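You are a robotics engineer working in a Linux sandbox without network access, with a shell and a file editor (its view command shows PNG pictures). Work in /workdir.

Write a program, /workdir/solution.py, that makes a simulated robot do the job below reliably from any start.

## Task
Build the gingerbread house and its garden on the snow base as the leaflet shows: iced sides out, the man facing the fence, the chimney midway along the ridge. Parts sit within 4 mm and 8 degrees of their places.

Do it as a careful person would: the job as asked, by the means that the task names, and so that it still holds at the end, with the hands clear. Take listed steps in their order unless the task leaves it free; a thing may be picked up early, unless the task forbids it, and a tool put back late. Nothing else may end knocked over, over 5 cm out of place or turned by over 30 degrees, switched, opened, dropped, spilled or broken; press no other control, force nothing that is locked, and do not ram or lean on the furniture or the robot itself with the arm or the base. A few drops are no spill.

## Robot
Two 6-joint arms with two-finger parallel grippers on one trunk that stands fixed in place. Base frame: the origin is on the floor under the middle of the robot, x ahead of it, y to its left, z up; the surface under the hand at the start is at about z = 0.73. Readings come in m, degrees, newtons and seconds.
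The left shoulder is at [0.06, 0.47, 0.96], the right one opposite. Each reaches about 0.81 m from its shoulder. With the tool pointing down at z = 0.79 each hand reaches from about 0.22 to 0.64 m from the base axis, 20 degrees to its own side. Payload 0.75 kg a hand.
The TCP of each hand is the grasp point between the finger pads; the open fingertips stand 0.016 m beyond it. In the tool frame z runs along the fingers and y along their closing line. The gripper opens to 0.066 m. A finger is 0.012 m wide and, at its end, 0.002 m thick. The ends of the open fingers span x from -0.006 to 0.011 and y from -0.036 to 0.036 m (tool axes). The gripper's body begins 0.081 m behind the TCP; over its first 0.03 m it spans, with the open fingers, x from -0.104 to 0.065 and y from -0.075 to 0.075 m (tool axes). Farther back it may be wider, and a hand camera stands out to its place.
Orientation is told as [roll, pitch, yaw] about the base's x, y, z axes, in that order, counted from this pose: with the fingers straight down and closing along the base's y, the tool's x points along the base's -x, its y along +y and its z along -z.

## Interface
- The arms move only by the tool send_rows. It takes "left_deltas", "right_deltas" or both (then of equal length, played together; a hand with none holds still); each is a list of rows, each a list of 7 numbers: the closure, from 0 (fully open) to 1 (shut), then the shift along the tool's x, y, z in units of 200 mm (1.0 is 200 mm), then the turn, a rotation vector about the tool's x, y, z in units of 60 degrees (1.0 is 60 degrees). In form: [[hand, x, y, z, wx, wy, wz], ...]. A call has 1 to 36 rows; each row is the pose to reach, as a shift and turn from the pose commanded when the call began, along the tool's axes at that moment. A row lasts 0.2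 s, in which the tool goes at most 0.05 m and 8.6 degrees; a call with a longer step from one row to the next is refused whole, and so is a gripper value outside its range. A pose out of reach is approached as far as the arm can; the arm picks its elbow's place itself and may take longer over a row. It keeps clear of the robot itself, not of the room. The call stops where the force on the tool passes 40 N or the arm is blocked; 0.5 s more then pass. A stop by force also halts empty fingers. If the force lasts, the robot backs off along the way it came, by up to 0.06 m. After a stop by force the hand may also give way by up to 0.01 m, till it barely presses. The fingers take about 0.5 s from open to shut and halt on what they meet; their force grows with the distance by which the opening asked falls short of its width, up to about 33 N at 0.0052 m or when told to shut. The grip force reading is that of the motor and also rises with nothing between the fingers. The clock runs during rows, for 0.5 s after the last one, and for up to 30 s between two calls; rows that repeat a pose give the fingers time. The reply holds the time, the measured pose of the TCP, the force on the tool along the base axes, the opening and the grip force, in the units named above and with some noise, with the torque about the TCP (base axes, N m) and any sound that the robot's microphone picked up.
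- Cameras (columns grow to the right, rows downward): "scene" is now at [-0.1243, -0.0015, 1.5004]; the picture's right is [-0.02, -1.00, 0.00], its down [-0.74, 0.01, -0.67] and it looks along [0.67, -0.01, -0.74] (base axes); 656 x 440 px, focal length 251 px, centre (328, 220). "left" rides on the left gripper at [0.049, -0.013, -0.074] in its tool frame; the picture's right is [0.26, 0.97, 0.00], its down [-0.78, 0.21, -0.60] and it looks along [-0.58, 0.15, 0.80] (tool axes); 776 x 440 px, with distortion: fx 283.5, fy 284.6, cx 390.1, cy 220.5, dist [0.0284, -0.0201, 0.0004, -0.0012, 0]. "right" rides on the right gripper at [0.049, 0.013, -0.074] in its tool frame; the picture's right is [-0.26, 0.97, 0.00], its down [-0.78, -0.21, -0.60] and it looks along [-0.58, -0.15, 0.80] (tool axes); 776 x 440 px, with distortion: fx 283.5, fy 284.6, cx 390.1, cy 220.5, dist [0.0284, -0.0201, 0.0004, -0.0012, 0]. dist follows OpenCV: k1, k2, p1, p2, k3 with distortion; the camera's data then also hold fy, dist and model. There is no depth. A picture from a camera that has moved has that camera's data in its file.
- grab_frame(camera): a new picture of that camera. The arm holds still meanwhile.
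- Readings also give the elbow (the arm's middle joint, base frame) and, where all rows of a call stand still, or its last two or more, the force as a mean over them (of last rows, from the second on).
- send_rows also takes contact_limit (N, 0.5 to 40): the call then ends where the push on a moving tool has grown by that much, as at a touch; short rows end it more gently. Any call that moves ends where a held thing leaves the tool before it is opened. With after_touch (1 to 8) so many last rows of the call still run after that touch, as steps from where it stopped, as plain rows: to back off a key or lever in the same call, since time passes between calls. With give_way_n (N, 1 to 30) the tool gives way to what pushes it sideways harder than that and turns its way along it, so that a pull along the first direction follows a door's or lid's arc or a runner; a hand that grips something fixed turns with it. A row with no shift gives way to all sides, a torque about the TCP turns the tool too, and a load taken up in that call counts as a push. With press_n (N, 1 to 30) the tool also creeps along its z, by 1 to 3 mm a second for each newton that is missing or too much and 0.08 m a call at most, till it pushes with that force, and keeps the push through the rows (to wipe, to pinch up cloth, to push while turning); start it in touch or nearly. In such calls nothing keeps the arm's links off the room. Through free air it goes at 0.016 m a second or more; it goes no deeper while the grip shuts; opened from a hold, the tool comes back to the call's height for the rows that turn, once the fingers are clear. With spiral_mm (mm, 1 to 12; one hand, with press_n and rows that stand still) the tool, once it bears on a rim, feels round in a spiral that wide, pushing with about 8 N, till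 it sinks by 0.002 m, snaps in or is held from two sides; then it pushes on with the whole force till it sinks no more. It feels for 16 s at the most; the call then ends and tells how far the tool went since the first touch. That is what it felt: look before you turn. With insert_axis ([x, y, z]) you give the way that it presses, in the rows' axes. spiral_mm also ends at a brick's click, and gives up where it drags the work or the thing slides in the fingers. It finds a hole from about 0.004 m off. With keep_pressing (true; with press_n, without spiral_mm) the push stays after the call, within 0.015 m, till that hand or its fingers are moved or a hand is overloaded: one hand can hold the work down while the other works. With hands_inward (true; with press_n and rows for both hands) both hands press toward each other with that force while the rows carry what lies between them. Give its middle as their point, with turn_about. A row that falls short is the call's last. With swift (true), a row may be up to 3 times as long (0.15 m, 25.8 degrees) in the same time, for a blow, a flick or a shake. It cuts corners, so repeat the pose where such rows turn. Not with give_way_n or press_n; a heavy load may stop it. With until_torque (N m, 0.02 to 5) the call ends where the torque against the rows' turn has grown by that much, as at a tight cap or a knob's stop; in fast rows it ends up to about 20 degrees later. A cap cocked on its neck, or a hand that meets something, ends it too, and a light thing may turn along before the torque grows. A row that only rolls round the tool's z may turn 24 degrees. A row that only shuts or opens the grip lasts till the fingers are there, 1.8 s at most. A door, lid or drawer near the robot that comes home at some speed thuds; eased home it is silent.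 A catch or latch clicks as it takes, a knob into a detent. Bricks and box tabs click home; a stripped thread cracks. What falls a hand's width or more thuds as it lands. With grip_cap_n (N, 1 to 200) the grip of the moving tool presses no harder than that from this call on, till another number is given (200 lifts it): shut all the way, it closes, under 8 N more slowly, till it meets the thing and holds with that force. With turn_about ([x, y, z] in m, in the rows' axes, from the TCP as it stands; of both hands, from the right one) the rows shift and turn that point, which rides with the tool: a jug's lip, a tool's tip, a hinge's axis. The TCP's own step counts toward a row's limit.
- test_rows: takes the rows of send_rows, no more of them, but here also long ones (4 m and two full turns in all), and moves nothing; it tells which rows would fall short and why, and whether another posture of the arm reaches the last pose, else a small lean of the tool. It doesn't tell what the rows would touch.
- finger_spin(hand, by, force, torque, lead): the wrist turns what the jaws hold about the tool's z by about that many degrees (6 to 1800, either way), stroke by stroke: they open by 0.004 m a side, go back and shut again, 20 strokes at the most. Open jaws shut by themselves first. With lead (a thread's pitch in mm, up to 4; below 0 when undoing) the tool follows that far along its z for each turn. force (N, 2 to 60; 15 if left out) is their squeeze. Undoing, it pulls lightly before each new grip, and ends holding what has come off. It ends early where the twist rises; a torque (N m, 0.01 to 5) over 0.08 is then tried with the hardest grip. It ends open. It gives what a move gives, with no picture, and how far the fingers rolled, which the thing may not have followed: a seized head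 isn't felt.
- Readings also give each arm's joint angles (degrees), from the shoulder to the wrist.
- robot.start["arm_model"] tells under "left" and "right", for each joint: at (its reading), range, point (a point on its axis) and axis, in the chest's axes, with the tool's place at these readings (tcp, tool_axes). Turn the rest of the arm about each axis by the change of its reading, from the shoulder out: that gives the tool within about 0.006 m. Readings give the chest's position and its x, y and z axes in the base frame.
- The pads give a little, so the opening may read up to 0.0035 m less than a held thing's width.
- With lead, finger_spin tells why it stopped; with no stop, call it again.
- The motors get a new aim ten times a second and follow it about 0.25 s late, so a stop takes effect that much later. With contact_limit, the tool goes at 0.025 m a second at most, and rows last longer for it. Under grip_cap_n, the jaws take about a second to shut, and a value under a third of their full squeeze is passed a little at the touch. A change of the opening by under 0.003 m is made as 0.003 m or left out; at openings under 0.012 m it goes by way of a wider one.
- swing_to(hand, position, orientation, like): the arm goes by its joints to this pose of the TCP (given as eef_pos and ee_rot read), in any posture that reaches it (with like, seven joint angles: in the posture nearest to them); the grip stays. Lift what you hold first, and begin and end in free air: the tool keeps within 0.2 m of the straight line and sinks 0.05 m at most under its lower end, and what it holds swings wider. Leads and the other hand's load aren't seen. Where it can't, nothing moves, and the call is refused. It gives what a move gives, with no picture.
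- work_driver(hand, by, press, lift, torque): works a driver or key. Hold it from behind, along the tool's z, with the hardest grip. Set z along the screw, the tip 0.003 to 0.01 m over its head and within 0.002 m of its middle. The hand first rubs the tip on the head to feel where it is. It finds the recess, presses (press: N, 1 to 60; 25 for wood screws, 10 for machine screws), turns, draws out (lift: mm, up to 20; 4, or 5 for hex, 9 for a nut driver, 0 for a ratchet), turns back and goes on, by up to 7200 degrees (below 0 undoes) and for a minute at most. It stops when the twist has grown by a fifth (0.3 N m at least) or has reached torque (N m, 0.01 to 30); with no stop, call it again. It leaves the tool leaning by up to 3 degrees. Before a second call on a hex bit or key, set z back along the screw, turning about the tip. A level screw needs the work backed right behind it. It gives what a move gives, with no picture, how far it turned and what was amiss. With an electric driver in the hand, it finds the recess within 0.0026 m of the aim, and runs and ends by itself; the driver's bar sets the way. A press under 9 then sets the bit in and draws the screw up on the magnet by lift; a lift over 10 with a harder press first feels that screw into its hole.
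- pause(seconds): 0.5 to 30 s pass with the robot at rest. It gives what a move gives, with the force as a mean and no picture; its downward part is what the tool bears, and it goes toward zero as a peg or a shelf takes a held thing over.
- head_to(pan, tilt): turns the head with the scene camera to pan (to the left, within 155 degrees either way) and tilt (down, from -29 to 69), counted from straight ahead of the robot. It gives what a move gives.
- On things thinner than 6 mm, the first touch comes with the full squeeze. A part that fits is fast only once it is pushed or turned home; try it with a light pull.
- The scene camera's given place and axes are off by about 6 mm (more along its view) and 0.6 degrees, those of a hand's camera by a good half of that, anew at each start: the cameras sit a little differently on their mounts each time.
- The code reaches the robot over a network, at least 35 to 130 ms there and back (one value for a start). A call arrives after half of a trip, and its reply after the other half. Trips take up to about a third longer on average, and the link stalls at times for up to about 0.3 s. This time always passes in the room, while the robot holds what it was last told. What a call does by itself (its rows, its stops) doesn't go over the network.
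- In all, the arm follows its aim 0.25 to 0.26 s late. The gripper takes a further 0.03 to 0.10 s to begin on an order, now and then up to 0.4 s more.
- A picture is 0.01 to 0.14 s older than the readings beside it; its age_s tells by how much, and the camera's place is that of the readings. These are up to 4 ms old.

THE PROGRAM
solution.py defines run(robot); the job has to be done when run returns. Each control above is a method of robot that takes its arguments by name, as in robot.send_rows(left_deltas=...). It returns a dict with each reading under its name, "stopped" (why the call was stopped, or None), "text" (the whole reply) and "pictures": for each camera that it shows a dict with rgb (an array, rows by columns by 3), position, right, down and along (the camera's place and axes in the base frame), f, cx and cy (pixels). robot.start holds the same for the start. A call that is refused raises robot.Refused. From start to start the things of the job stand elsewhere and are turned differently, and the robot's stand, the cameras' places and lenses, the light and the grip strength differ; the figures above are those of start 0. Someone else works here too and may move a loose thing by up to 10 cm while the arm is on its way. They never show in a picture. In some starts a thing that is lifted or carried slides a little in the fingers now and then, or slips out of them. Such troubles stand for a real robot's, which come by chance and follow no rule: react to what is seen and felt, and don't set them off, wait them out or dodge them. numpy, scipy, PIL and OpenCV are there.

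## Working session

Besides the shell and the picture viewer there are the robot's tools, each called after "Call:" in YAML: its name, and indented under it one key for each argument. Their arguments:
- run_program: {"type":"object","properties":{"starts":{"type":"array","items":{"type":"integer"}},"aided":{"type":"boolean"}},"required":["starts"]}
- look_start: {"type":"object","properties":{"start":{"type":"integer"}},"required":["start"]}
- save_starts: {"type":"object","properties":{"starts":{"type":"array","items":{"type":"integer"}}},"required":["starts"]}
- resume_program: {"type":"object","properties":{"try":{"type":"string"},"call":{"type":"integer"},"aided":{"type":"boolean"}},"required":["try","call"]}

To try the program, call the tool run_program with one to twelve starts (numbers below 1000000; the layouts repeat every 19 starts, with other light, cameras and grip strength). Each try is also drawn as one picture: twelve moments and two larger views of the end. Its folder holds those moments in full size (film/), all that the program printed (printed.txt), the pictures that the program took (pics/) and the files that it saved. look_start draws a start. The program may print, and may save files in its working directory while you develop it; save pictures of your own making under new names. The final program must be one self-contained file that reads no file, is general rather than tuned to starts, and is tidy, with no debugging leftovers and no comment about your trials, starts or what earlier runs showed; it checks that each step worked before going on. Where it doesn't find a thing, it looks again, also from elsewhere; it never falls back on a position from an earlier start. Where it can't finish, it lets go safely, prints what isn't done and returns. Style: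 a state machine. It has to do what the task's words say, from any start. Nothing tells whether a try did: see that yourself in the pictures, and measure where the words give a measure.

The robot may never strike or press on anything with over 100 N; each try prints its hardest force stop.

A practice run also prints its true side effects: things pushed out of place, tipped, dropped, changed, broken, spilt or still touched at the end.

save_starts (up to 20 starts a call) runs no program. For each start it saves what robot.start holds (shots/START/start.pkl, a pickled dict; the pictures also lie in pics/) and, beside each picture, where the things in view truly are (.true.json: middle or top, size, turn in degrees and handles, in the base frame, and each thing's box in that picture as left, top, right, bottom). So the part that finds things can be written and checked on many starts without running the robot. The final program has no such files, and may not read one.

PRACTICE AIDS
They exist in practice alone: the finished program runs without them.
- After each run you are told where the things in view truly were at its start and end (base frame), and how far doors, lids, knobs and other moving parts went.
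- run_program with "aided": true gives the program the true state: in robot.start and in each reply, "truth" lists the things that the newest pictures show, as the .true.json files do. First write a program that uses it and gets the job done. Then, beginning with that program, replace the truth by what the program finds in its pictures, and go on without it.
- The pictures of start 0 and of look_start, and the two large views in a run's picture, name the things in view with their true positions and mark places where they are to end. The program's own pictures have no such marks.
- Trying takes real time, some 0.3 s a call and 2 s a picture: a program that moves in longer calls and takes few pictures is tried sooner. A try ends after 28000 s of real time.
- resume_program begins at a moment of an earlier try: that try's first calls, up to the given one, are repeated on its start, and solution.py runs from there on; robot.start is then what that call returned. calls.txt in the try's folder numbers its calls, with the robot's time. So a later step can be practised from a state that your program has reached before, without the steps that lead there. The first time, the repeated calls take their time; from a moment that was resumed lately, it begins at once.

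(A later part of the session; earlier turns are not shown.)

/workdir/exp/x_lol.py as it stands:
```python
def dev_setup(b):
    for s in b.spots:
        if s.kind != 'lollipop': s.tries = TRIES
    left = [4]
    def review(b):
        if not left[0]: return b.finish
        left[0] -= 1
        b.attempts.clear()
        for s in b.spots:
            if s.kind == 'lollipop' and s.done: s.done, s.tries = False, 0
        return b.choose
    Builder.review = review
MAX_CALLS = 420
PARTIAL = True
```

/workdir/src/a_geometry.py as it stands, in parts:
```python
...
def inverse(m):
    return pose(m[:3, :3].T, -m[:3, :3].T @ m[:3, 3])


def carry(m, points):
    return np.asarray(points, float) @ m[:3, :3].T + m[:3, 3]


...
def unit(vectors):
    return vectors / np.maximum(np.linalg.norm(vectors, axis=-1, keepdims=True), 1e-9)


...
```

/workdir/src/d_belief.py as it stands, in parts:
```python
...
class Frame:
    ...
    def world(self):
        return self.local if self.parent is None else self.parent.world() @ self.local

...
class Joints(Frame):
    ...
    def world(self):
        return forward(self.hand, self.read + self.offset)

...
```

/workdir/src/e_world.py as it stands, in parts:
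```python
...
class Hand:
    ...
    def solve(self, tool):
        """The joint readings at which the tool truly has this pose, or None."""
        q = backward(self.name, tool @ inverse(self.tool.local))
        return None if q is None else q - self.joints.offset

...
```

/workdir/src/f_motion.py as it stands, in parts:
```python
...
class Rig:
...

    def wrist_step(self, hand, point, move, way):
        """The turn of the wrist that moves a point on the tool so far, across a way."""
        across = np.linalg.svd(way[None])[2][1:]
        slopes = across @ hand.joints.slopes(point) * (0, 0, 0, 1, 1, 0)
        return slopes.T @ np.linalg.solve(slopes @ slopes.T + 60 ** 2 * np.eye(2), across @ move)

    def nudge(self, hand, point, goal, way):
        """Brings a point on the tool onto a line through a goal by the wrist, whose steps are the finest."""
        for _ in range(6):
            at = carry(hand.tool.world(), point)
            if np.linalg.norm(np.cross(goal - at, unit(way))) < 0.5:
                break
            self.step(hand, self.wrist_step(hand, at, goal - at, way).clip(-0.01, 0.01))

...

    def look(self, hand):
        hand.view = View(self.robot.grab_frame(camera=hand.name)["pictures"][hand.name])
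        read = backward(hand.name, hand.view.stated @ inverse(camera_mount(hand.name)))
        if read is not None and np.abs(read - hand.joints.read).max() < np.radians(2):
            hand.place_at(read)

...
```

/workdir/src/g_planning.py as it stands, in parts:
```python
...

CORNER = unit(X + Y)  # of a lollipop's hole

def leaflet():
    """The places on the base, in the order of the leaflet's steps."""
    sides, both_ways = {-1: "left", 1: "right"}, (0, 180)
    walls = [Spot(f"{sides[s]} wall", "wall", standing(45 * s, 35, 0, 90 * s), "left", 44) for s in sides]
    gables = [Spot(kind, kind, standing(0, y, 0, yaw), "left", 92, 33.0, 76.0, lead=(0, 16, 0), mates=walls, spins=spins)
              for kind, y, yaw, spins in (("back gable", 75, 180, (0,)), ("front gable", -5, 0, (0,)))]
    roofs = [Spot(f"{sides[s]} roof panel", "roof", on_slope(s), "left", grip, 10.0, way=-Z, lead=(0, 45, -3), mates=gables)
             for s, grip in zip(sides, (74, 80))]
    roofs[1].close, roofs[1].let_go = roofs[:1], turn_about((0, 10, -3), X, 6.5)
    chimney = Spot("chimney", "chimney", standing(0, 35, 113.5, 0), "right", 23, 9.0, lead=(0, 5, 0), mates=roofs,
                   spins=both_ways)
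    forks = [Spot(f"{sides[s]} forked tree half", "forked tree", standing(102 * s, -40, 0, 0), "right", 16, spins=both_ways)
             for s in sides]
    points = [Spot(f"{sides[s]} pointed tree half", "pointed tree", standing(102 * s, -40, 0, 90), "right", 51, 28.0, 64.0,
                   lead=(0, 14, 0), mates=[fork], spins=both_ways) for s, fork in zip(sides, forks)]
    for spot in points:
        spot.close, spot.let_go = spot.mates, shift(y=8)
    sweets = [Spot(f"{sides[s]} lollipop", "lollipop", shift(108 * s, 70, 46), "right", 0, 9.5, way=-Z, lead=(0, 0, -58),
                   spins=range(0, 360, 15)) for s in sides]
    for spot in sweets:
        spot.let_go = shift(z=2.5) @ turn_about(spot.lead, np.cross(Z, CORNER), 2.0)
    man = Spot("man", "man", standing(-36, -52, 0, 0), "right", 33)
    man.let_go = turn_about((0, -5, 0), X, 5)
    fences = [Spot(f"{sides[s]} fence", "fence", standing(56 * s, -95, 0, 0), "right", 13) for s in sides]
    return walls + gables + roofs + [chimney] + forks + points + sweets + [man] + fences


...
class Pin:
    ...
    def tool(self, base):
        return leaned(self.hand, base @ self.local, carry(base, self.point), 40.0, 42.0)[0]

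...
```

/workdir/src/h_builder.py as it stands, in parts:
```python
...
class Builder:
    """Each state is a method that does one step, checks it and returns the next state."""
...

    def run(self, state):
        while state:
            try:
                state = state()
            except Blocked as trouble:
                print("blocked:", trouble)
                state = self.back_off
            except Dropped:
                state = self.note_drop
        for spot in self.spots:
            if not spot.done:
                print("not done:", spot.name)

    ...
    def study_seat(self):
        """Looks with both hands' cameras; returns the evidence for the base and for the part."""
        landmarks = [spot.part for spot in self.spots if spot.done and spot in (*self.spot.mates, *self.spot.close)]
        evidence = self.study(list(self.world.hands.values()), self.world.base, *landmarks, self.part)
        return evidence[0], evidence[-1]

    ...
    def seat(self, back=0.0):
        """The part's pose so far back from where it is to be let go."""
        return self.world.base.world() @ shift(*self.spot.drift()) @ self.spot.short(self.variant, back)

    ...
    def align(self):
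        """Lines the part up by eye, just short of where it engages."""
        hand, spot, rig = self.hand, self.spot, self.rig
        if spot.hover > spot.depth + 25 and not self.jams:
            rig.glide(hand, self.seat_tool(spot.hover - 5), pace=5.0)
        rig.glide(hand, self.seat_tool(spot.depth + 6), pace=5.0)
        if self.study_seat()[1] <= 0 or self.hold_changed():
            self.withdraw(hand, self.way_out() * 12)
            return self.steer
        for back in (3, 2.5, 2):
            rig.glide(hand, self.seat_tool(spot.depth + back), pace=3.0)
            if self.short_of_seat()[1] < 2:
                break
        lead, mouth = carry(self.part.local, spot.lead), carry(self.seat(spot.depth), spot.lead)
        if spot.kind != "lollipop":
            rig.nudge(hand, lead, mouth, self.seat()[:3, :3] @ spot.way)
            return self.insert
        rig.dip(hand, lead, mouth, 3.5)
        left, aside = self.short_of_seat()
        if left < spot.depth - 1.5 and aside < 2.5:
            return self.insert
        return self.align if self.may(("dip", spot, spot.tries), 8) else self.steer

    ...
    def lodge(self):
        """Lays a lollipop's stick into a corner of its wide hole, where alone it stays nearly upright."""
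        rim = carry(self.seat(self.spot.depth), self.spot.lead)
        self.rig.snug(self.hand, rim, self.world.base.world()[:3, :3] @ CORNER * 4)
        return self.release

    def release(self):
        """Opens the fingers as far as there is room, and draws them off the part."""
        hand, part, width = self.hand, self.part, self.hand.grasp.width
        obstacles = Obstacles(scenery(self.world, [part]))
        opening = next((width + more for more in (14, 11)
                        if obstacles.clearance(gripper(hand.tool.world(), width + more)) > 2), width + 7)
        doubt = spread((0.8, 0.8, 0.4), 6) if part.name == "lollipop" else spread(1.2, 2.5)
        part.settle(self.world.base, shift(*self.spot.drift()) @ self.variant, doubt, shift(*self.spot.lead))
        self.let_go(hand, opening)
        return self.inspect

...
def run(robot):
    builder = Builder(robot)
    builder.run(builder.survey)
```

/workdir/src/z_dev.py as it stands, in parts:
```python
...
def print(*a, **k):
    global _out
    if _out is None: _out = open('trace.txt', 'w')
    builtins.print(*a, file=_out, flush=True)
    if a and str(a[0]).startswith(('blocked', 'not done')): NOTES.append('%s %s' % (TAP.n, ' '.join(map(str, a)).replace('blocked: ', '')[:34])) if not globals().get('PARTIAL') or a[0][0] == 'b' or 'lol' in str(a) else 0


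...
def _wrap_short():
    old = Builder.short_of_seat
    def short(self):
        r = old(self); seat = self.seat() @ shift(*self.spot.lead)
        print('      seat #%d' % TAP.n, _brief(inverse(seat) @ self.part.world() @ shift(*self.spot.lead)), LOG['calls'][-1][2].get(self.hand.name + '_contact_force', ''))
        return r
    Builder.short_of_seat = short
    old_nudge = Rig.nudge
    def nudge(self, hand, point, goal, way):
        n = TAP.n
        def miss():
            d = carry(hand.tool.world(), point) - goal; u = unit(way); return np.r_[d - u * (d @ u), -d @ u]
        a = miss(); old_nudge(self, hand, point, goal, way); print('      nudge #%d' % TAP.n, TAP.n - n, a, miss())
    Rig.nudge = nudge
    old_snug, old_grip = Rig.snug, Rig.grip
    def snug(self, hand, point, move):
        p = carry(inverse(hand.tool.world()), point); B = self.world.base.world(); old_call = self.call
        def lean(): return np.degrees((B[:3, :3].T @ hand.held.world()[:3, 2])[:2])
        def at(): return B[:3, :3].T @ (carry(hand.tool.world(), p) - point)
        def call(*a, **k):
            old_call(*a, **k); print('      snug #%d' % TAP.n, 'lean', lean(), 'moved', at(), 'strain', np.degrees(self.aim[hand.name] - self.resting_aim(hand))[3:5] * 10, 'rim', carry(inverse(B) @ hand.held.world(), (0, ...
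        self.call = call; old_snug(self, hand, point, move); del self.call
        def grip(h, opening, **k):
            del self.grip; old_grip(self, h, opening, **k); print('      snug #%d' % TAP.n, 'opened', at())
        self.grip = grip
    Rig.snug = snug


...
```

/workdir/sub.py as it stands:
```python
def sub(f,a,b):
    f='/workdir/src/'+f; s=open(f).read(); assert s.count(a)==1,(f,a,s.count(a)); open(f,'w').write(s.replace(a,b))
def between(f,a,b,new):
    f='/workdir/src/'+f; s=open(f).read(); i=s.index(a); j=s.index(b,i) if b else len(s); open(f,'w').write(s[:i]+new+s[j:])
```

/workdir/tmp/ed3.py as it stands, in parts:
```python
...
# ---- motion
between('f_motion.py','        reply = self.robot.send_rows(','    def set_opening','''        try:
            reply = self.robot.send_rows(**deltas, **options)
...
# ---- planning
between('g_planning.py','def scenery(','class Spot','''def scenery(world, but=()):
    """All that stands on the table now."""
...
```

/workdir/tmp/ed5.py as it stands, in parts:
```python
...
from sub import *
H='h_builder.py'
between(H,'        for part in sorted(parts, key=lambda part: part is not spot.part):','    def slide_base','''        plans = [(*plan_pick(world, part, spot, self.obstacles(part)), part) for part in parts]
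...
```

```bash
cd /workdir
cat > tmp/e.py <<'EOF'
from sub import *
between('f_motion.py', '    def wrist_step(', '    def look(', '''    def nudge(self, hand, point, goal, way, tolerance=0.6):
        """Brings a point on the tool onto a line through a goal by the wrist, whose steps are the finest."""
        across = np.linalg.svd(way[None])[2][1:]
        for _ in range(6):
            at = carry(hand.tool.world(), point)
            miss, slopes = across @ (goal - at), across @ hand.joints.slopes(at) * (0, 0, 0, 1, 1, 0)
            if np.linalg.norm(miss) < tolerance:
                break
            step = slopes.T @ np.linalg.solve(slopes @ slopes.T + 60 ** 2 * np.eye(2), miss)
            self.step(hand, 0.7 * step.clip(-0.012, 0.012))

    def dip(self, hand, point, goal, beyond):
        """Lowers a point on the tool through a goal by the shoulder alone, so that it keeps to a true arc."""
        arc, pushes = hand.joints.slopes(goal)[:, 1], 0
        for _ in range(6):
            left = (goal - carry(hand.tool.world(), point)) @ unit(arc)
            pushes += left < 1
            if left < -0.7 * beyond or pushes > 2:
                break
            if left >= 1:
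                self.nudge(hand, point, goal, arc, 0.8)
            self.step(hand, np.eye(6)[1] * min(left + beyond, 3.5) / np.linalg.norm(arc), 4)

''')
sub('h_builder.py', 'left < spot.depth - 1.5 and aside < 2.5', 'left < spot.depth - 1.5 and aside < 4')
between('h_builder.py', '        rim = carry(self.seat(', '    def release(', '''        self.rig.nudge(self.hand, self.part.local[:3, 3], carry(self.seat(), (0, 0, 0)) + self.world.base.world()[:3, :3] @ CORNER * PUSH, Z, 0.8)
        self.rig.step(self.hand, np.zeros(6))
        self.study_seat()
        return self.release

''')
sub('g_planning.py', 'np.cross(Z, CORNER), 2.0)', 'np.cross(Z, CORNER), 1.0)')
sub('g_planning.py', 'CORNER = unit', 'PUSH = 1.0\nCORNER = unit')
between('z_dev.py', '    old_snug, old_grip', 'def run(', '''    old_let = Builder.let_go
    def let_go(self, hand, opening):
        if self.part.name == 'lollipop' and self.part.parent is self.world.base:
            B = inverse(self.world.base.world() @ self.spot.local); L = B @ hand.tool.world() @ HELD[0]; old_grip = self.rig.grip
            def grip(h, opening, **k):
                del self.rig.grip; old_grip(h, opening, **k); M = B @ hand.tool.world() @ HELD[0]
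                print('      snug ball', L[:3, 3], 'tip', carry(L, (0, 0, -58))[:2], 'hop', (M - L)[:3, 3], 'y', (B @ hand.tool.world())[:2, 1])
            self.rig.grip = grip
        old_let(self, hand, opening)
    Builder.let_go = let_go
    old_release = Builder.release
    def release(self):
        HELD[:] = [self.part.local]; return old_release(self)
    Builder.release = release


HELD = []
''')
EOF
PYTHONPATH=/workdir python3 tmp/e.py; cat > exp/lol4.sh <<'EOF'
#!/bin/sh
grep -E "^ALIGN|snug |RESULT|grasp|^LODGE|nudge #" runs/$1/trace.txt | awk '/grasp/{h=substr($2,1,1); next} /^ALIGN/{printf "\n%s %s %s",substr($2,2,1),h,$5; q=0; next} /^LODGE/{q=1; next} /nudge/{if(q) printf " N%s",$3; next} /snug/{sub(/.*snug/,""); printf "%s",$0; next} /RESULT/{sub(/true.*/,""); sub(/.*lollipop/,""); sub(/jams [0-9]/,""); printf " =>%s",$0}' | sed 's/  */ /g; s/\[ /[/g'
EOF
sed -i 's/MAX_CALLS = 420/MAX_CALLS = 520/; s/left = \[4\]/left = [8]/' exp/x_lol.py; ./build.sh exp/x_lol.py
```

```text
(no output)
```

Call:
run_program:
  starts: [2,18]
  aided: true

```text
start 2: the program ran to its end; ended at 153 s after 77 calls; force stops 0; side effects: house pop is still touched; picture: runs/025_start2/film.png
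truly, at the start (base frame, m): snow base middle [0.449, -0.002, 0.746], turned -117.0 degrees; gingerbread side wall middle [0.357, 0.335, 0.776], turned -90.0 degrees; gingerbread side wall middle [0.409, 0.335, 0.776], turned -90.0 degrees; gingerbread front gable middle [0.617, 0.335, 0.797], turned -90.0 degrees; gingerbread back gable middle [0.565, 0.335, 0.797], turned -90.0 degrees; gingerbread roof panel middle [0.461, 0.335, 0.784], turned -90.0 degrees; gingerbread roof panel middle [0.513, 0.335, 0.784], turned -90.0 degrees; gingerbread chimney middle [0.567, -0.325, 0.773], turned -90.0 degrees; forked tree half middle [0.432, -0.235, 0.771], turned -90.0 degrees; pointed tree half middle [0.497, -0.235, 0.774], turned -90.0 degrees; forked tree half middle [0.432, -0.325, 0.771], turned -90.0 degrees; pointed tree half middle [0.497, -0.325, 0.774], turned -90.0 degrees; gingerbread fence middle [0.367, -0.231, 0.76], turned -90.0 degrees; gingerbread fence middle [0.367, -0.329, 0.76], turned -90.0 degrees; gingerbread man middle [0.562, -0.223, 0.771], turned -90.0 degrees; red lollipop middle [0.629, -0.315, 0.772], turned -90.0 degrees
truly, at the end (base frame, m): snow base middle [0.423, 0.003, 0.746], turned -39.0 degrees; gingerbread side wall middle [0.357, 0.335, 0.776], turned -90.0 degrees; gingerbread side wall middle [0.409, 0.335, 0.776], turned -90.0 degrees; gingerbread front gable middle [0.617, 0.335, 0.797], turned -90.0 degrees; gingerbread back gable middle [0.565, 0.335, 0.797], turned -90.0 degrees; gingerbread roof panel middle [0.461, 0.335, 0.784], turned -90.0 degrees; gingerbread roof panel middle [0.513, 0.335, 0.784], turned -90.0 degrees; gingerbread chimney middle [0.567, -0.325, 0.773], turned -90.0 degrees; gingerbread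 fence middle [0.367, -0.231, 0.76], turned -90.0 degrees; gingerbread man middle [0.562, -0.223, 0.771], turned -90.0 degrees; red lollipop middle [0.383, 0.123, 0.791], turned -81.0 degrees; red lollipop middle [0.629, -0.25, 0.772], turned -90.0 degrees; gingerbread board middle [0.487, 0.035, 0.749], turned -90.0 degrees
NOTES 277, in align
    rig.dip(hand, lead, mouth, 3.5)
    ~~~~~~~^^^^^^^^^^^^^^^^^^^^^^^^
  File "solution.py", line 1306, in dip
    self.nudge(hand, point, goal, arc, 0.8)
    ~~~~~~~~~~^^^^^^^^^^^^^^^^^^^^^^^^^^^^^
TypeError: _wrap_short.<locals>.nudge() takes 5 positional arguments but 6 were given

OFF ['left lolli'] calls 77 t 152.6 real 211 cpu 24

start 18: the program ran to its end; ended at 204 s after 106 calls; force stops 0; side effects: house pop is still touched; picture: runs/025_start18/film.png
truly, at the start (base frame, m): snow base middle [0.451, 0.016, 0.746], turned -172.0 degrees; gingerbread side wall middle [0.357, 0.335, 0.776], turned -90.0 degrees; gingerbread side wall middle [0.409, 0.335, 0.776], turned -90.0 degrees; gingerbread front gable middle [0.617, 0.335, 0.797], turned -90.0 degrees; gingerbread back gable middle [0.565, 0.335, 0.797], turned -90.0 degrees; gingerbread roof panel middle [0.461, 0.335, 0.784], turned -90.0 degrees; gingerbread roof panel middle [0.513, 0.335, 0.784], turned -90.0 degrees; gingerbread chimney middle [0.567, -0.325, 0.773], turned -90.0 degrees; forked tree half middle [0.432, -0.235, 0.771], turned -90.0 degrees; pointed tree half middle [0.497, -0.235, 0.774], turned -90.0 degrees; forked tree half middle [0.432, -0.325, 0.771], turned -90.0 degrees; pointed tree half middle [0.497, -0.325, 0.774], turned -90.0 degrees; gingerbread fence middle [0.367, -0.231, 0.76],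 turned -90.0 degrees; gingerbread fence middle [0.367, -0.329, 0.76], turned -90.0 degrees; gingerbread man middle [0.562, -0.223, 0.771], turned -90.0 degrees; red lollipop middle [0.629, -0.315, 0.772], turned -90.0 degrees
truly, at the end (base frame, m): snow base middle [0.425, -0.004, 0.746], turned -38.0 degrees; gingerbread side wall middle [0.357, 0.335, 0.776], turned -90.0 degrees; gingerbread side wall middle [0.409, 0.335, 0.776], turned -90.0 degrees; gingerbread front gable middle [0.617, 0.335, 0.797], turned -90.0 degrees; gingerbread back gable middle [0.565, 0.335, 0.797], turned -90.0 degrees; gingerbread roof panel middle [0.461, 0.335, 0.784], turned -90.0 degrees; gingerbread roof panel middle [0.513, 0.335, 0.784], turned -90.0 degrees; gingerbread chimney middle [0.567, -0.325, 0.773], turned -90.0 degrees; forked tree half middle [0.432, -0.235, 0.771], turned -90.0 degrees; gingerbread fence middle [0.367, -0.231, 0.76], turned -90.0 degrees; gingerbread man middle [0.562, -0.223, 0.771], turned -90.0 degrees; red lollipop middle [0.382, 0.117, 0.79], turned -58.0 degrees; red lollipop middle [0.649, -0.254, 0.759], turned -44.0 degrees; gingerbread board middle [0.487, 0.035, 0.749], turned -90.0 degrees
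NOTES 277, in align
    rig.dip(hand, lead, mouth, 3.5)
    ~~~~~~~^^^^^^^^^^^^^^^^^^^^^^^^
  File "solution.py", line 1306, in dip
    self.nudge(hand, point, goal, arc, 0.8)
    ~~~~~~~~~~^^^^^^^^^^^^^^^^^^^^^^^^^^^^^
TypeError: _wrap_short.<locals>.nudge() takes 5 positional arguments but 6 were given

OFF ['left lolli'] calls 106 t 203.8 real 276 cpu 29
```

```bash
cd /workdir && ls && wc -l src/* && cat build.sh && grep -n "nudge" src/z_dev.py
```

```text
build.sh
crop.py
dev.py
dump.py
exp
mont.py
old
pics
res.py
runs
shots
show.py
solution.py
src
start0
sub.py
tmp
tr.py
   157 src/a_geometry.py
   318 src/b_shapes.py
   311 src/c_vision.py
    96 src/d_belief.py
   237 src/e_world.py
   203 src/f_motion.py
   575 src/g_planning.py
   513 src/h_builder.py
   193 src/z_dev.py
  2603 total
#!/bin/sh
# build.sh [final] [extra file]
cd /workdir
if [ "$1" = final ]; then cat src/[a-y]_*.py > solution.py; else cat src/[a-z]_*.py $1 > solution.py; fi
python3 -c "import solution"
145:    old_nudge = Rig.nudge
146:    def nudge(self, hand, point, goal, way):
150:        a = miss(); old_nudge(self, hand, point, goal, way); print('      nudge #%d' % TAP.n, TAP.n - n, a, miss())
151:    Rig.nudge = nudge
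```

```bash
cd /workdir && cat src/h_builder.py
```

```text
# ---------------------------------------------------------------- the state machine

PARKED = {name: shift(250, side * 520, 1050) @ pose(FINGERS_DOWN) for name, side in zip(HANDS, (1, -1))}
HEAD_POSES = ((0, 48), (12, 42), (-12, 54))
GRIP_FORCE = {"wall": 20, "front gable": 20, "back gable": 20, "roof": 20, "lollipop": 12}
LIGHT_GRIP_FORCE = 15
PAD_STIFFNESS = 5.0  # N/mm; fingers that are told to shut fully meet a thin part with their whole force
TRIES = 7


def shake(count, degrees):
    """A small circling of the wrist over some rows, which dies away at the end."""
    phase = np.arange(count) * 2 * np.pi / 4.5
    size = np.radians(degrees) * np.clip((count - 1 - np.arange(count)) / 2, 0, 1)
    return np.outer(size * np.cos(phase), np.eye(6)[3]) + np.outer(size * np.sin(phase), np.eye(6)[4])


def differ(a, b, distance, angle):
    return (np.array(gap(a, b)) > (distance, angle)).any()


class Builder:
    """Each state is a method that does one step, checks it and returns the next state."""

    def __init__(self, robot):
        self.world, self.spots, self.attempts = World(), leaflet(), Counter()
        self.rig = Rig(robot, self.world)
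        self.spot = self.part = self.hand = self.grasp = self.hold = self.variant = self.search = None
        self.passes = self.jams = 0

    def run(self, state):
        while state:
            try:
                state = state()
            except Blocked as trouble:
                print("blocked:", trouble)
                state = self.back_off
            except Dropped:
                state = self.note_drop
        for spot in self.spots:
            if not spot.done:
                print("not done:", spot.name)

    # ---- helpers

    def may(self, attempt, times):
        """Counts an attempt, and tells whether it is within its allowance."""
        self.attempts[attempt] += 1
        return self.attempts[attempt] <= times

    def travel(self, hand, goal, opening=None):
        """Takes a hand to a pose by a clear way; its fingers narrow at the start or widen at the end."""
        other = self.world.other(hand)
        try:
            path = route(self.rig, hand, goal)
        except Blocked:
            if other.held or goal is PARKED[hand.name]:
                raise
            self.park(other)
            path = route(self.rig, hand, goal)
        widen = opening is not None and opening > hand.opening + 2
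        if opening is not None and not widen:
            self.rig.set_opening(hand, opening)
        if differ(hand.tool.world(), goal, 1, 1):
            self.rig.play({hand: paced(hand.name, path, 22.0 if hand.held else 35.0)})
        if widen:
            self.rig.grip(hand, opening)

    def park(self, *hands):
        for hand in sorted(hands, key=lambda hand: -hand.tool.world()[2, 3]):
            if gap(hand.tool.world(), PARKED[hand.name])[0] > 60:
                self.travel(hand, PARKED[hand.name])

    def withdraw(self, hand, way):
        tool = shift(*way) @ hand.tool.world()
        self.rig.glide(hand, leaned(hand, tool, tool[:3, 3], elbow=26.0)[0], pace=6.0)

    def let_go(self, hand, opening):
        """Opens the fingers and draws them off the part."""
        hand.held = None
        self.rig.grip(hand, opening)
        self.withdraw(hand, -hand.tool.world()[:3, 2] * (hand.grasp.depth(self.part) + 15))

    def study(self, hands, *things):
        """Takes pictures with the hands' cameras; returns the evidence for each of the things."""
        for hand in hands:
            self.rig.look(hand)
            if not hand.held and hand.opening > 60 and hand.calibrations < 3:
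                hand.calibrations += self.world.calibrate(hand)
        return [self.world.observe(hands, thing, self.world.slacks(thing)) for thing in things]

    def study_seat(self):
        """Looks with both hands' cameras; returns the evidence for the base and for the part."""
        landmarks = [spot.part for spot in self.spots if spot.done and spot in (*self.spot.mates, *self.spot.close)]
        evidence = self.study(list(self.world.hands.values()), self.world.base, *landmarks, self.part)
        return evidence[0], evidence[-1]

    def peer(self, points, weights, earlier):
        """Looks at weighted points from a side that earlier cameras didn't; returns the hand that looked."""
        world = self.world
        for hand, tool in plan_look(world, points, weights, [camera[:3, 3] for camera in earlier])[:5]:
            with suppress(NoWay):
                self.travel(hand, tool, FULL_OPENING)
                self.study([hand], world.base, *world.racks.values(), world.mat)
                return hand
        raise NoWay("no view of the place")

    def obstacles(self, part):
        return Obstacles(scenery(self.world, [part] + [spot.part for spot in self.spot.close if spot.done]))

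    def grip_tool(self, back=0.0):
        """The tool's pose for gripping the part, or so far back from it."""
        tool = taking(self.hand, self.part, self.grasp)[0] @ shift(z=-back)
        return leaned(self.hand, tool, tool[:3, 3], elbow=28.0)[0]

    def seat(self, back=0.0):
        """The part's pose so far back from where it is to be let go."""
        return self.world.base.world() @ shift(*self.spot.drift()) @ self.spot.short(self.variant, back)

    def seat_tool(self, back):
        tool = self.seat(back) @ inverse(self.part.local)
        return leaned(self.hand, tool, carry(self.seat(back), self.spot.lead), elbow=24.0)[0]

    def short_of_seat(self):
        """How far the held part's lead is from its seat: along its way in, and across it."""
        miss = carry(inverse(self.seat()) @ self.part.world(), self.spot.lead) - self.spot.lead
        return -miss @ self.spot.way, np.linalg.norm(np.cross(miss, self.spot.way))

    def hold_changed(self):
        return differ(inverse(self.hold) @ shift(*TIP), inverse(self.part.local) @ shift(*TIP), 4, 8)

    def way_out(self):
        """The direction in which the part comes free."""
        seated = max(self.spot.error(self.part, self.world.base)) < 20
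        return -self.part.world()[:3, :3] @ self.spot.way if seated else Z

    def onward(self):
        return self.steer if self.world.holder() else self.choose

    # ---- states: getting ready

    def survey(self):
        """Finds the mat, the racks and the base in the head's picture, from another angle if need be."""
        world = self.world
        if not self.may("survey", 8):
            return self.finish
        self.park(*world.hands.values())
        head = self.rig.look_around(*HEAD_POSES[(self.attempts["survey"] - 1) % len(HEAD_POSES)])
        world.observe([head], world.mat)
        for thing in (*world.racks.values(), world.base):
            if not thing.located or world.observe([head], thing, world.slacks(thing)[:2]) < -2:
                guesses = [shift(x, y) @ thing.local for x, y in disc(0, 0, 75, 8)]
                guesses += [thing.local @ turn(Z, yaw) for yaw in range(0, 360, 20) if thing is world.base or not yaw]
                thing.located = world.hunt([head], thing, guesses, lying(45, 7)) > 5 or thing is not world.base
        if not world.base.located:
            return self.survey
        return self.steer if world.holder() else self.take_bearings

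    def take_bearings(self):
        """Learns each arm's errors by looking at its rack and at the base."""
        world = self.world
        for hand, rack in zip(world.hands.values(), world.racks.values()):
            for thing, height, swivel in ((rack, 200, 0), (world.base, 150, 35), (world.base, 110, -35)):
                point = thing.world()[:3, 3] - 45 * unit((thing.centre() - SHOULDER[hand.name]) * (1, 1, 0))
                built = thing is world.base and any(spot.done for spot in self.spots)
                self.travel(hand, above(hand, point, height + 90 * built, swivel), FULL_OPENING)
                evidence, = self.study([hand], thing)
            if evidence <= 0:
                world.base.located = False
                return self.survey
            self.park(hand)
        return self.choose

    def choose(self):
        """Takes up the leaflet's next step, with the part and the grasp that suit it best."""
        world = self.world
        spot = self.spot = next((spot for spot in self.spots if not spot.done and spot.tries < TRIES
                                 and all(mate.done for mate in spot.mates)), None)
        if spot is None:
            return self.review if self.may("review", 2) else self.finish
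        used = [other.part for other in self.spots if other.done]
        parts = [part for part in world.parts if part.name == spot.kind and part not in used]
        self.part = next((part for part in parts if not part.located and part.searches < 2), None)
        if self.part:
            return self.begin_search
        parts = [part for part in parts if part.located]
        if parts and differ(world.base.world(), stage(world, spot.hand), 22, 8) and self.may(("slide", spot.hand), 6):
            return self.slide_base
        spot.tries += 1
        self.passes = 0
        plans = [(*plan_pick(world, part, spot, self.obstacles(part)), part) for part in parts]
        _, found, part = min(plans, key=lambda plan: plan[0] - 50 * (plan[2] is spot.part), default=(0, None, None))
        if found is None:
            return self.choose
        spot.part, self.part, (self.hand, self.grasp) = part, part, found
        return self.approach

    def slide_base(self):
        """Turns and shifts the base toward where the hand that builds next can reach all places."""
        world, rig = self.world, self.rig
        path, pins = plan_slide(world, stage(world, self.spot.hand), self.spots)
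        self.park(*world.hands.values())
        for pin in pins:
            for height in (45, 16):
                self.travel(pin.hand, shift(z=height) @ pin.tool(world.base.world()), 0.0)
                if self.study([pin.hand], world.base)[0] <= 0:
                    return self.survey
            over = shift(z=10) @ pin.tool(world.base.world())
            rig.settle(pin.hand, over, TIP, (2, 1, 3))
            rig.glide(pin.hand, shift(z=-13) @ over, pace=4.0, free=False)
        path = [world.base.world() @ inverse(path[0]) @ base for base in path]
        goal = path[-1]
        for _ in range(2):
            rig.play({pin.hand: [pin.hand.solve(shift(z=-2.5) @ pin.tool(base)) for base in path] for pin in pins}, False)
            world.base.settle(world.mat, inverse(world.mat.world()) @ goal, lying(8, 4))
            if self.study([pin.hand for pin in pins], world.base)[0] <= 0 or not differ(world.base.world(), goal, 8, 3):
                break
            onward = goal @ inverse(world.base.world()) @ path[-1]
            path = [blend(path[-1], onward, share) for share in (0.3, 0.6, 0.9)]
        rig.play({pin.hand: paced(pin.hand.name, rig.line(pin.hand, shift(z=35) @ pin.hand.tool.world()), 8.0)
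                  for pin in pins})
        evidence, = self.study([pin.hand for pin in pins], world.base)
        self.park(*world.hands.values())
        return self.choose if evidence > 0 else self.survey

    # ---- states: finding a part

    def begin_search(self):
        """Takes hints from the head's picture of where a missing part may be."""
        world, part = self.world, self.part
        part.searches += 1
        self.park(*world.hands.values())
        head = self.rig.look_around()
        for thing in (world.mat, world.base):
            world.observe([head], thing)
        self.search = Search(world, part, world.clues(head))
        return self.scan

    def scan(self):
        """Looks over the likeliest part of the table for a patch of the missing part's colour."""
        search = self.search
        if len(search.cameras) >= 5:
            return self.choose
        hand = self.peer(search.points, search.weights, search.cameras)
        return self.examine if search.take_in(self.world.clues(hand)) else self.scan

    def examine(self):
        """Looks at a patch from two more sides, and works out how the part lies there."""
        world, part, spot = self.world, self.part, self.spot
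        clues, near = [self.search.clues], self.search.patches[-1]
        points = near + lifted(disc(0, 0, part.radius * 0.4, 8), 4)
        for _ in range(2):
            clues.append(world.clues(self.peer(points, np.ones(len(points)), [clue.camera for clue in clues])))
        part.located = world.identify(part, clues, near) > 8
        if not part.located:
            return self.scan
        if max(spot.error(part, world.base)) > 12:
            return self.choose
        part.settle(world.base, inverse(world.base.world()) @ part.world(), spread(2, 3), shift(*part.middle))
        spot.part = part
        return self.inspect

    # ---- states: taking a part

    def approach(self):
        """Looks at the part from some way off and from just over it."""
        world, hand, part = self.world, self.hand, self.part
        giver, before = world.holder(), part.local
        for back, least in ((45, -3), (8, 0)):
            self.travel(hand, self.grip_tool(self.grasp.depth(part) + back), self.grasp.opening)
            things = [part] if giver else [part.parent, part]
            evidence = self.study([hand, giver] if giver else [hand], *things)
            if evidence[-1] <= least and not giver:
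                if evidence[0] < -5 and self.may(("survey for", part), 1):
                    return self.survey
                part.located, part.searches = False, 0
                return self.choose
            if differ(before @ shift(*part.middle), part.local @ shift(*part.middle), 9, 15):
                return self.onward()
        return self.grip

    def grip(self):
        """Closes on the part, gets it clear and sees how it sits between the fingers."""
        hand, part, grasp, rig = self.hand, self.part, self.grasp, self.rig
        giver, tool, way_out = self.world.holder(), self.grip_tool(), self.way_out()
        rig.glide(hand, tool @ shift(z=-6), pace=8.0)
        if grasp.sink:
            rig.settle(hand, tool @ shift(z=-6), TIP, (2, 1, 3))
            rig.glide(hand, shift(z=-grasp.sink) @ tool, pace=3.0, free=False)
        else:
            rig.glide(hand, tool, pace=4.0)
            rig.settle(hand, tool, TIP, (1.5, 1.2, 1.5), 2)
        hand.held, hand.grasp = giver and part, grasp
        force = GRIP_FORCE.get(part.name, LIGHT_GRIP_FORCE)
        with suppress(Blocked):
            rig.grip(hand, min(grasp.width, 6) - force / PAD_STIFFNESS, grip_cap_n=force)
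        if not (hand.grips() and -7 < hand.opening - grasp.width < 5):
            self.let_go(hand, grasp.opening)
            return self.onward()
        planned = grasp.tool @ shift(*TIP)
        slip = to_twist(inverse(planned) @ inverse(part.world()) @ hand.tool.world() @ shift(*TIP))
        held = planned @ from_twist(slip * ((1, 0, 1, 1, 1, 1) if part.name == "lollipop" else (1, 0, 1, 0, 1, 0)))
        doubt = spread((1.2, 0.3, 1.2), (2, 2, 1) if grasp.final else 5)
        part.settle(hand.tool, shift(*TIP) @ inverse(held), doubt, held)
        hand.held = part
        if giver:
            self.let_go(giver, giver.grasp.opening)
        else:
            self.withdraw(hand, way_out * (40 if part.name == "lollipop" else max(32, self.spot.depth + 8)))
        self.study([hand, giver] if giver else [hand], part)
        return self.steer

    def steer(self):
        """Decides whether the part can go to its place as it is held."""
        hand = self.hand = self.world.holder()
        self.hold, self.jams = self.part.local, 0
        if not self.may(("steer", self.spot, self.spot.tries), 10):
            return self.set_down
        if hand.grasp.final:
            hold = Grasp(inverse(self.hold), hand.grasp.width, 0.0)
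            self.variant = placing(self.world, hand, self.spot, hold, self.obstacles(self.part))[1]
            if self.variant is not None:
                return self.bring
        return self.hand_over if self.passes < 6 else self.set_down

    def hand_over(self):
        """Holds the part out to the other hand, for a better grasp."""
        giver, taker = self.hand, self.world.other(self.hand)
        self.passes += 1
        found = plan_handover(self.world, giver, self.spot, self.obstacles(self.part))
        if found is None:
            return self.set_down
        self.park(taker)
        self.travel(giver, found[1] @ inverse(self.part.local))
        self.hand, self.grasp = taker, found[0]
        return self.approach

    # ---- states: putting a part in its place

    def bring(self):
        """Makes sure that the base is still there, and carries the part to over its place."""
        if self.world.match(self.rig.look_around(), self.world.base, lying(3, 1)).evidence < -5:
            return self.survey
        self.travel(self.hand, self.seat_tool(self.spot.hover))
        return self.post

    def post(self):
        """Sends the idle hand to where it can watch the part go in, and checks how the part is held."""
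        world, hand, part, spot = self.world, self.hand, self.part, self.spot
        tools = [self.seat_tool(back) for back in (spot.depth + 6, 0, spot.hover + 40)]
        tools.append(tools[1] @ shift(z=-hand.grasp.depth(part) - 20))
        for vantage in plan_watch(world, hand, part, self.seat(spot.depth + 6), tools)[:6]:
            with suppress(NoWay):
                self.travel(world.other(hand), vantage, FULL_OPENING)
                break
        base_seen, part_seen = self.study_seat()
        if base_seen <= 0:
            return self.survey
        if part_seen <= 0 or part.strayed:
            part_seen, part.strayed = world.rethink_hold(hand), False
        return self.align if part_seen > 0 and not self.hold_changed() else self.steer

    def align(self):
        """Lines the part up by eye, just short of where it engages."""
        hand, spot, rig = self.hand, self.spot, self.rig
        if spot.hover > spot.depth + 25 and not self.jams:
            rig.glide(hand, self.seat_tool(spot.hover - 5), pace=5.0)
        rig.glide(hand, self.seat_tool(spot.depth + 6), pace=5.0)
        if self.study_seat()[1] <= 0 or self.hold_changed():
            self.withdraw(hand, self.way_out() * 12)
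            return self.steer
        for back in (3, 2.5, 2):
            rig.glide(hand, self.seat_tool(spot.depth + back), pace=3.0)
            if self.short_of_seat()[1] < 2:
                break
        lead, mouth = carry(self.part.local, spot.lead), carry(self.seat(spot.depth), spot.lead)
        if spot.kind != "lollipop":
            rig.nudge(hand, lead, mouth, self.seat()[:3, :3] @ spot.way)
            return self.insert
        rig.dip(hand, lead, mouth, 3.5)
        left, aside = self.short_of_seat()
        if left < spot.depth - 1.5 and aside < 4:
            return self.insert
        return self.align if self.may(("dip", spot, spot.tries), 8) else self.steer

    def insert(self):
        """Eases the part home in short pushes with a slight shake, and sees whether it is home."""
        hand, spot, rig = self.hand, self.spot, self.rig
        stalls, left = 0, self.short_of_seat()[0]
        while left > 0.7 and stalls < 2:
            entering = left > spot.depth - 4 or stalls
            path = paced(hand.name, rig.line(hand, self.seat_tool(max(left - 8, -1.5))), 1.0 if entering else 2.5)
            path += path[-1:] * 6 * stalls
            rig.play({hand: path}, False, shake(len(path), (0.3 + 0.15 * (self.jams + stalls)) * bool(entering)))
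            before, left = left, self.short_of_seat()[0]
            stalls = stalls + 1 if left > before - 3 else 0
        self.world.belief.loosen(self.world.base, lying(0.7, 0.3))
        if self.study_seat()[1] < -3:
            self.withdraw(hand, self.way_out() * (spot.depth + 6))
            return self.steer
        self.jams += 1
        left = self.short_of_seat()[0]
        engaged = left < spot.depth - 4
        if left < 2.5 or engaged and self.jams > 4:
            return self.lodge if spot.kind == "lollipop" else self.release
        if self.jams > 4:
            self.withdraw(hand, self.way_out() * 15)
            return self.steer
        return self.insert if engaged and self.jams % 2 else self.align

    def lodge(self):
        """Lays a lollipop's stick into a corner of its wide hole, where alone it stays nearly upright."""
        self.rig.nudge(self.hand, self.part.local[:3, 3], carry(self.seat(), (0, 0, 0)) + self.world.base.world()[:3, :3] @ CORNER * PUSH, Z, 0.8)
        self.rig.step(self.hand, np.zeros(6))
        self.study_seat()
        return self.release

    def release(self):
        """Opens the fingers as far as there is room, and draws them off the part."""
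        hand, part, width = self.hand, self.part, self.hand.grasp.width
        obstacles = Obstacles(scenery(self.world, [part]))
        opening = next((width + more for more in (14, 11)
                        if obstacles.clearance(gripper(hand.tool.world(), width + more)) > 2), width + 7)
        doubt = spread((0.8, 0.8, 0.4), 6) if part.name == "lollipop" else spread(1.2, 2.5)
        part.settle(self.world.base, shift(*self.spot.drift()) @ self.variant, doubt, shift(*self.spot.lead))
        self.let_go(hand, opening)
        return self.inspect

    def inspect(self):
        """Checks that the part sits as the leaflet shows."""
        part, spot = self.part, self.spot
        part.located, part.searches = self.study_seat()[1] > 0, 0
        distance, angle = spot.error(part, self.world.base)
        spot.done = part.located and distance < 3.2 and angle < spot.slant
        if not spot.done and part.located and spot.kind == "roof" and distance < 12 and self.may((spot, spot.tries), 2):
            return self.press
        return self.choose

    def press(self):
        """Presses a roof panel that stands proud down onto its pegs."""
        hand, rig = self.world.hands[self.spot.hand], self.rig
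        point = carry(self.part.world(), (0, 58, 3))
        tool = above(hand, point, 0.0) @ shift(*-TIP)
        self.travel(hand, shift(z=30) @ tool, 0.0)
        self.study_seat()
        point, before = carry(self.part.world(), (0, 58, 3)), point
        rig.glide(hand, shift(*point - before + 4 * Z) @ tool, pace=6.0)
        goal = carry(self.world.base.world() @ self.spot.local, (0, 58, 3)) - 3 * Z
        path = paced(hand.name, rig.line(hand, shift(*goal - before) @ tool), 2.0)
        rig.play({hand: path + path[-1:] * 6}, False, shake(len(path) + 6, 0.4))
        self.withdraw(hand, 40 * Z)
        self.part.settle(self.world.base, self.spot.local, spread(1.5, 3), shift(*self.spot.lead))
        return self.inspect

    def review(self):
        """Looks the work over from three sides, and takes up again what has been disturbed."""
        world, cameras = self.world, []
        done = [spot for spot in self.spots if spot.done]
        evidence = np.zeros(len(done))
        for _ in range(3 * bool(done)):
            points = np.array([spot.part.centre() + 12 * Z for spot in done])
            hand = self.peer(points, 1 / (1 + evidence.clip(0) / 10), cameras)
            cameras.append(hand.camera.world())
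            evidence += [world.observe([hand], spot.part, world.slacks(spot.part)) for spot in done]
        for spot, seen in zip(done, evidence):
            distance, angle = spot.error(spot.part, world.base)
            if (seen < -8 or distance > 4 or angle > spot.slant + 1.5) and not any(spot in other.mates for other in done):
                spot.done, spot.part.located = False, seen > 0
        return self.finish if all(spot.done for spot in done) else self.choose

    # ---- states: mishaps and the end

    def note_drop(self):
        """Gives up a part that has left the fingers as missing, near where it fell."""
        self.world.lose(self.part)
        for hand in self.world.hands.values():
            hand.held = None
        self.withdraw(self.hand, 25 * Z)
        return self.choose

    def set_down(self):
        """Lowers the held part onto a free patch and lets go of it."""
        hand = self.world.holder()
        found = plan_set_down(self.world, hand)
        if found is None:
            raise NoWay("no free patch to set the part down on")
        self.travel(hand, shift(z=30) @ found[0])
        self.rig.glide(hand, found[0], pace=4.0, free=False)
        self.world.lose(self.part)
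        self.let_go(hand, hand.grasp.opening)
        return self.choose

    def back_off(self):
        """Draws both hands back from whatever stopped them."""
        if not self.may("mishap", 30):
            return self.finish if self.may("finish", 3) else None
        for hand in self.world.hands.values():
            with suppress(Blocked):
                self.withdraw(hand, 35 * (self.way_out() if hand.held else unit(Z - 2 * hand.tool.world()[:3, 2])))
        return self.onward()

    def finish(self):
        """Lets go of what is still held, and takes the hands clear."""
        if self.world.holder():
            self.set_down()
        self.park(*self.world.hands.values())


def run(robot):
    builder = Builder(robot)
    builder.run(builder.survey)
```

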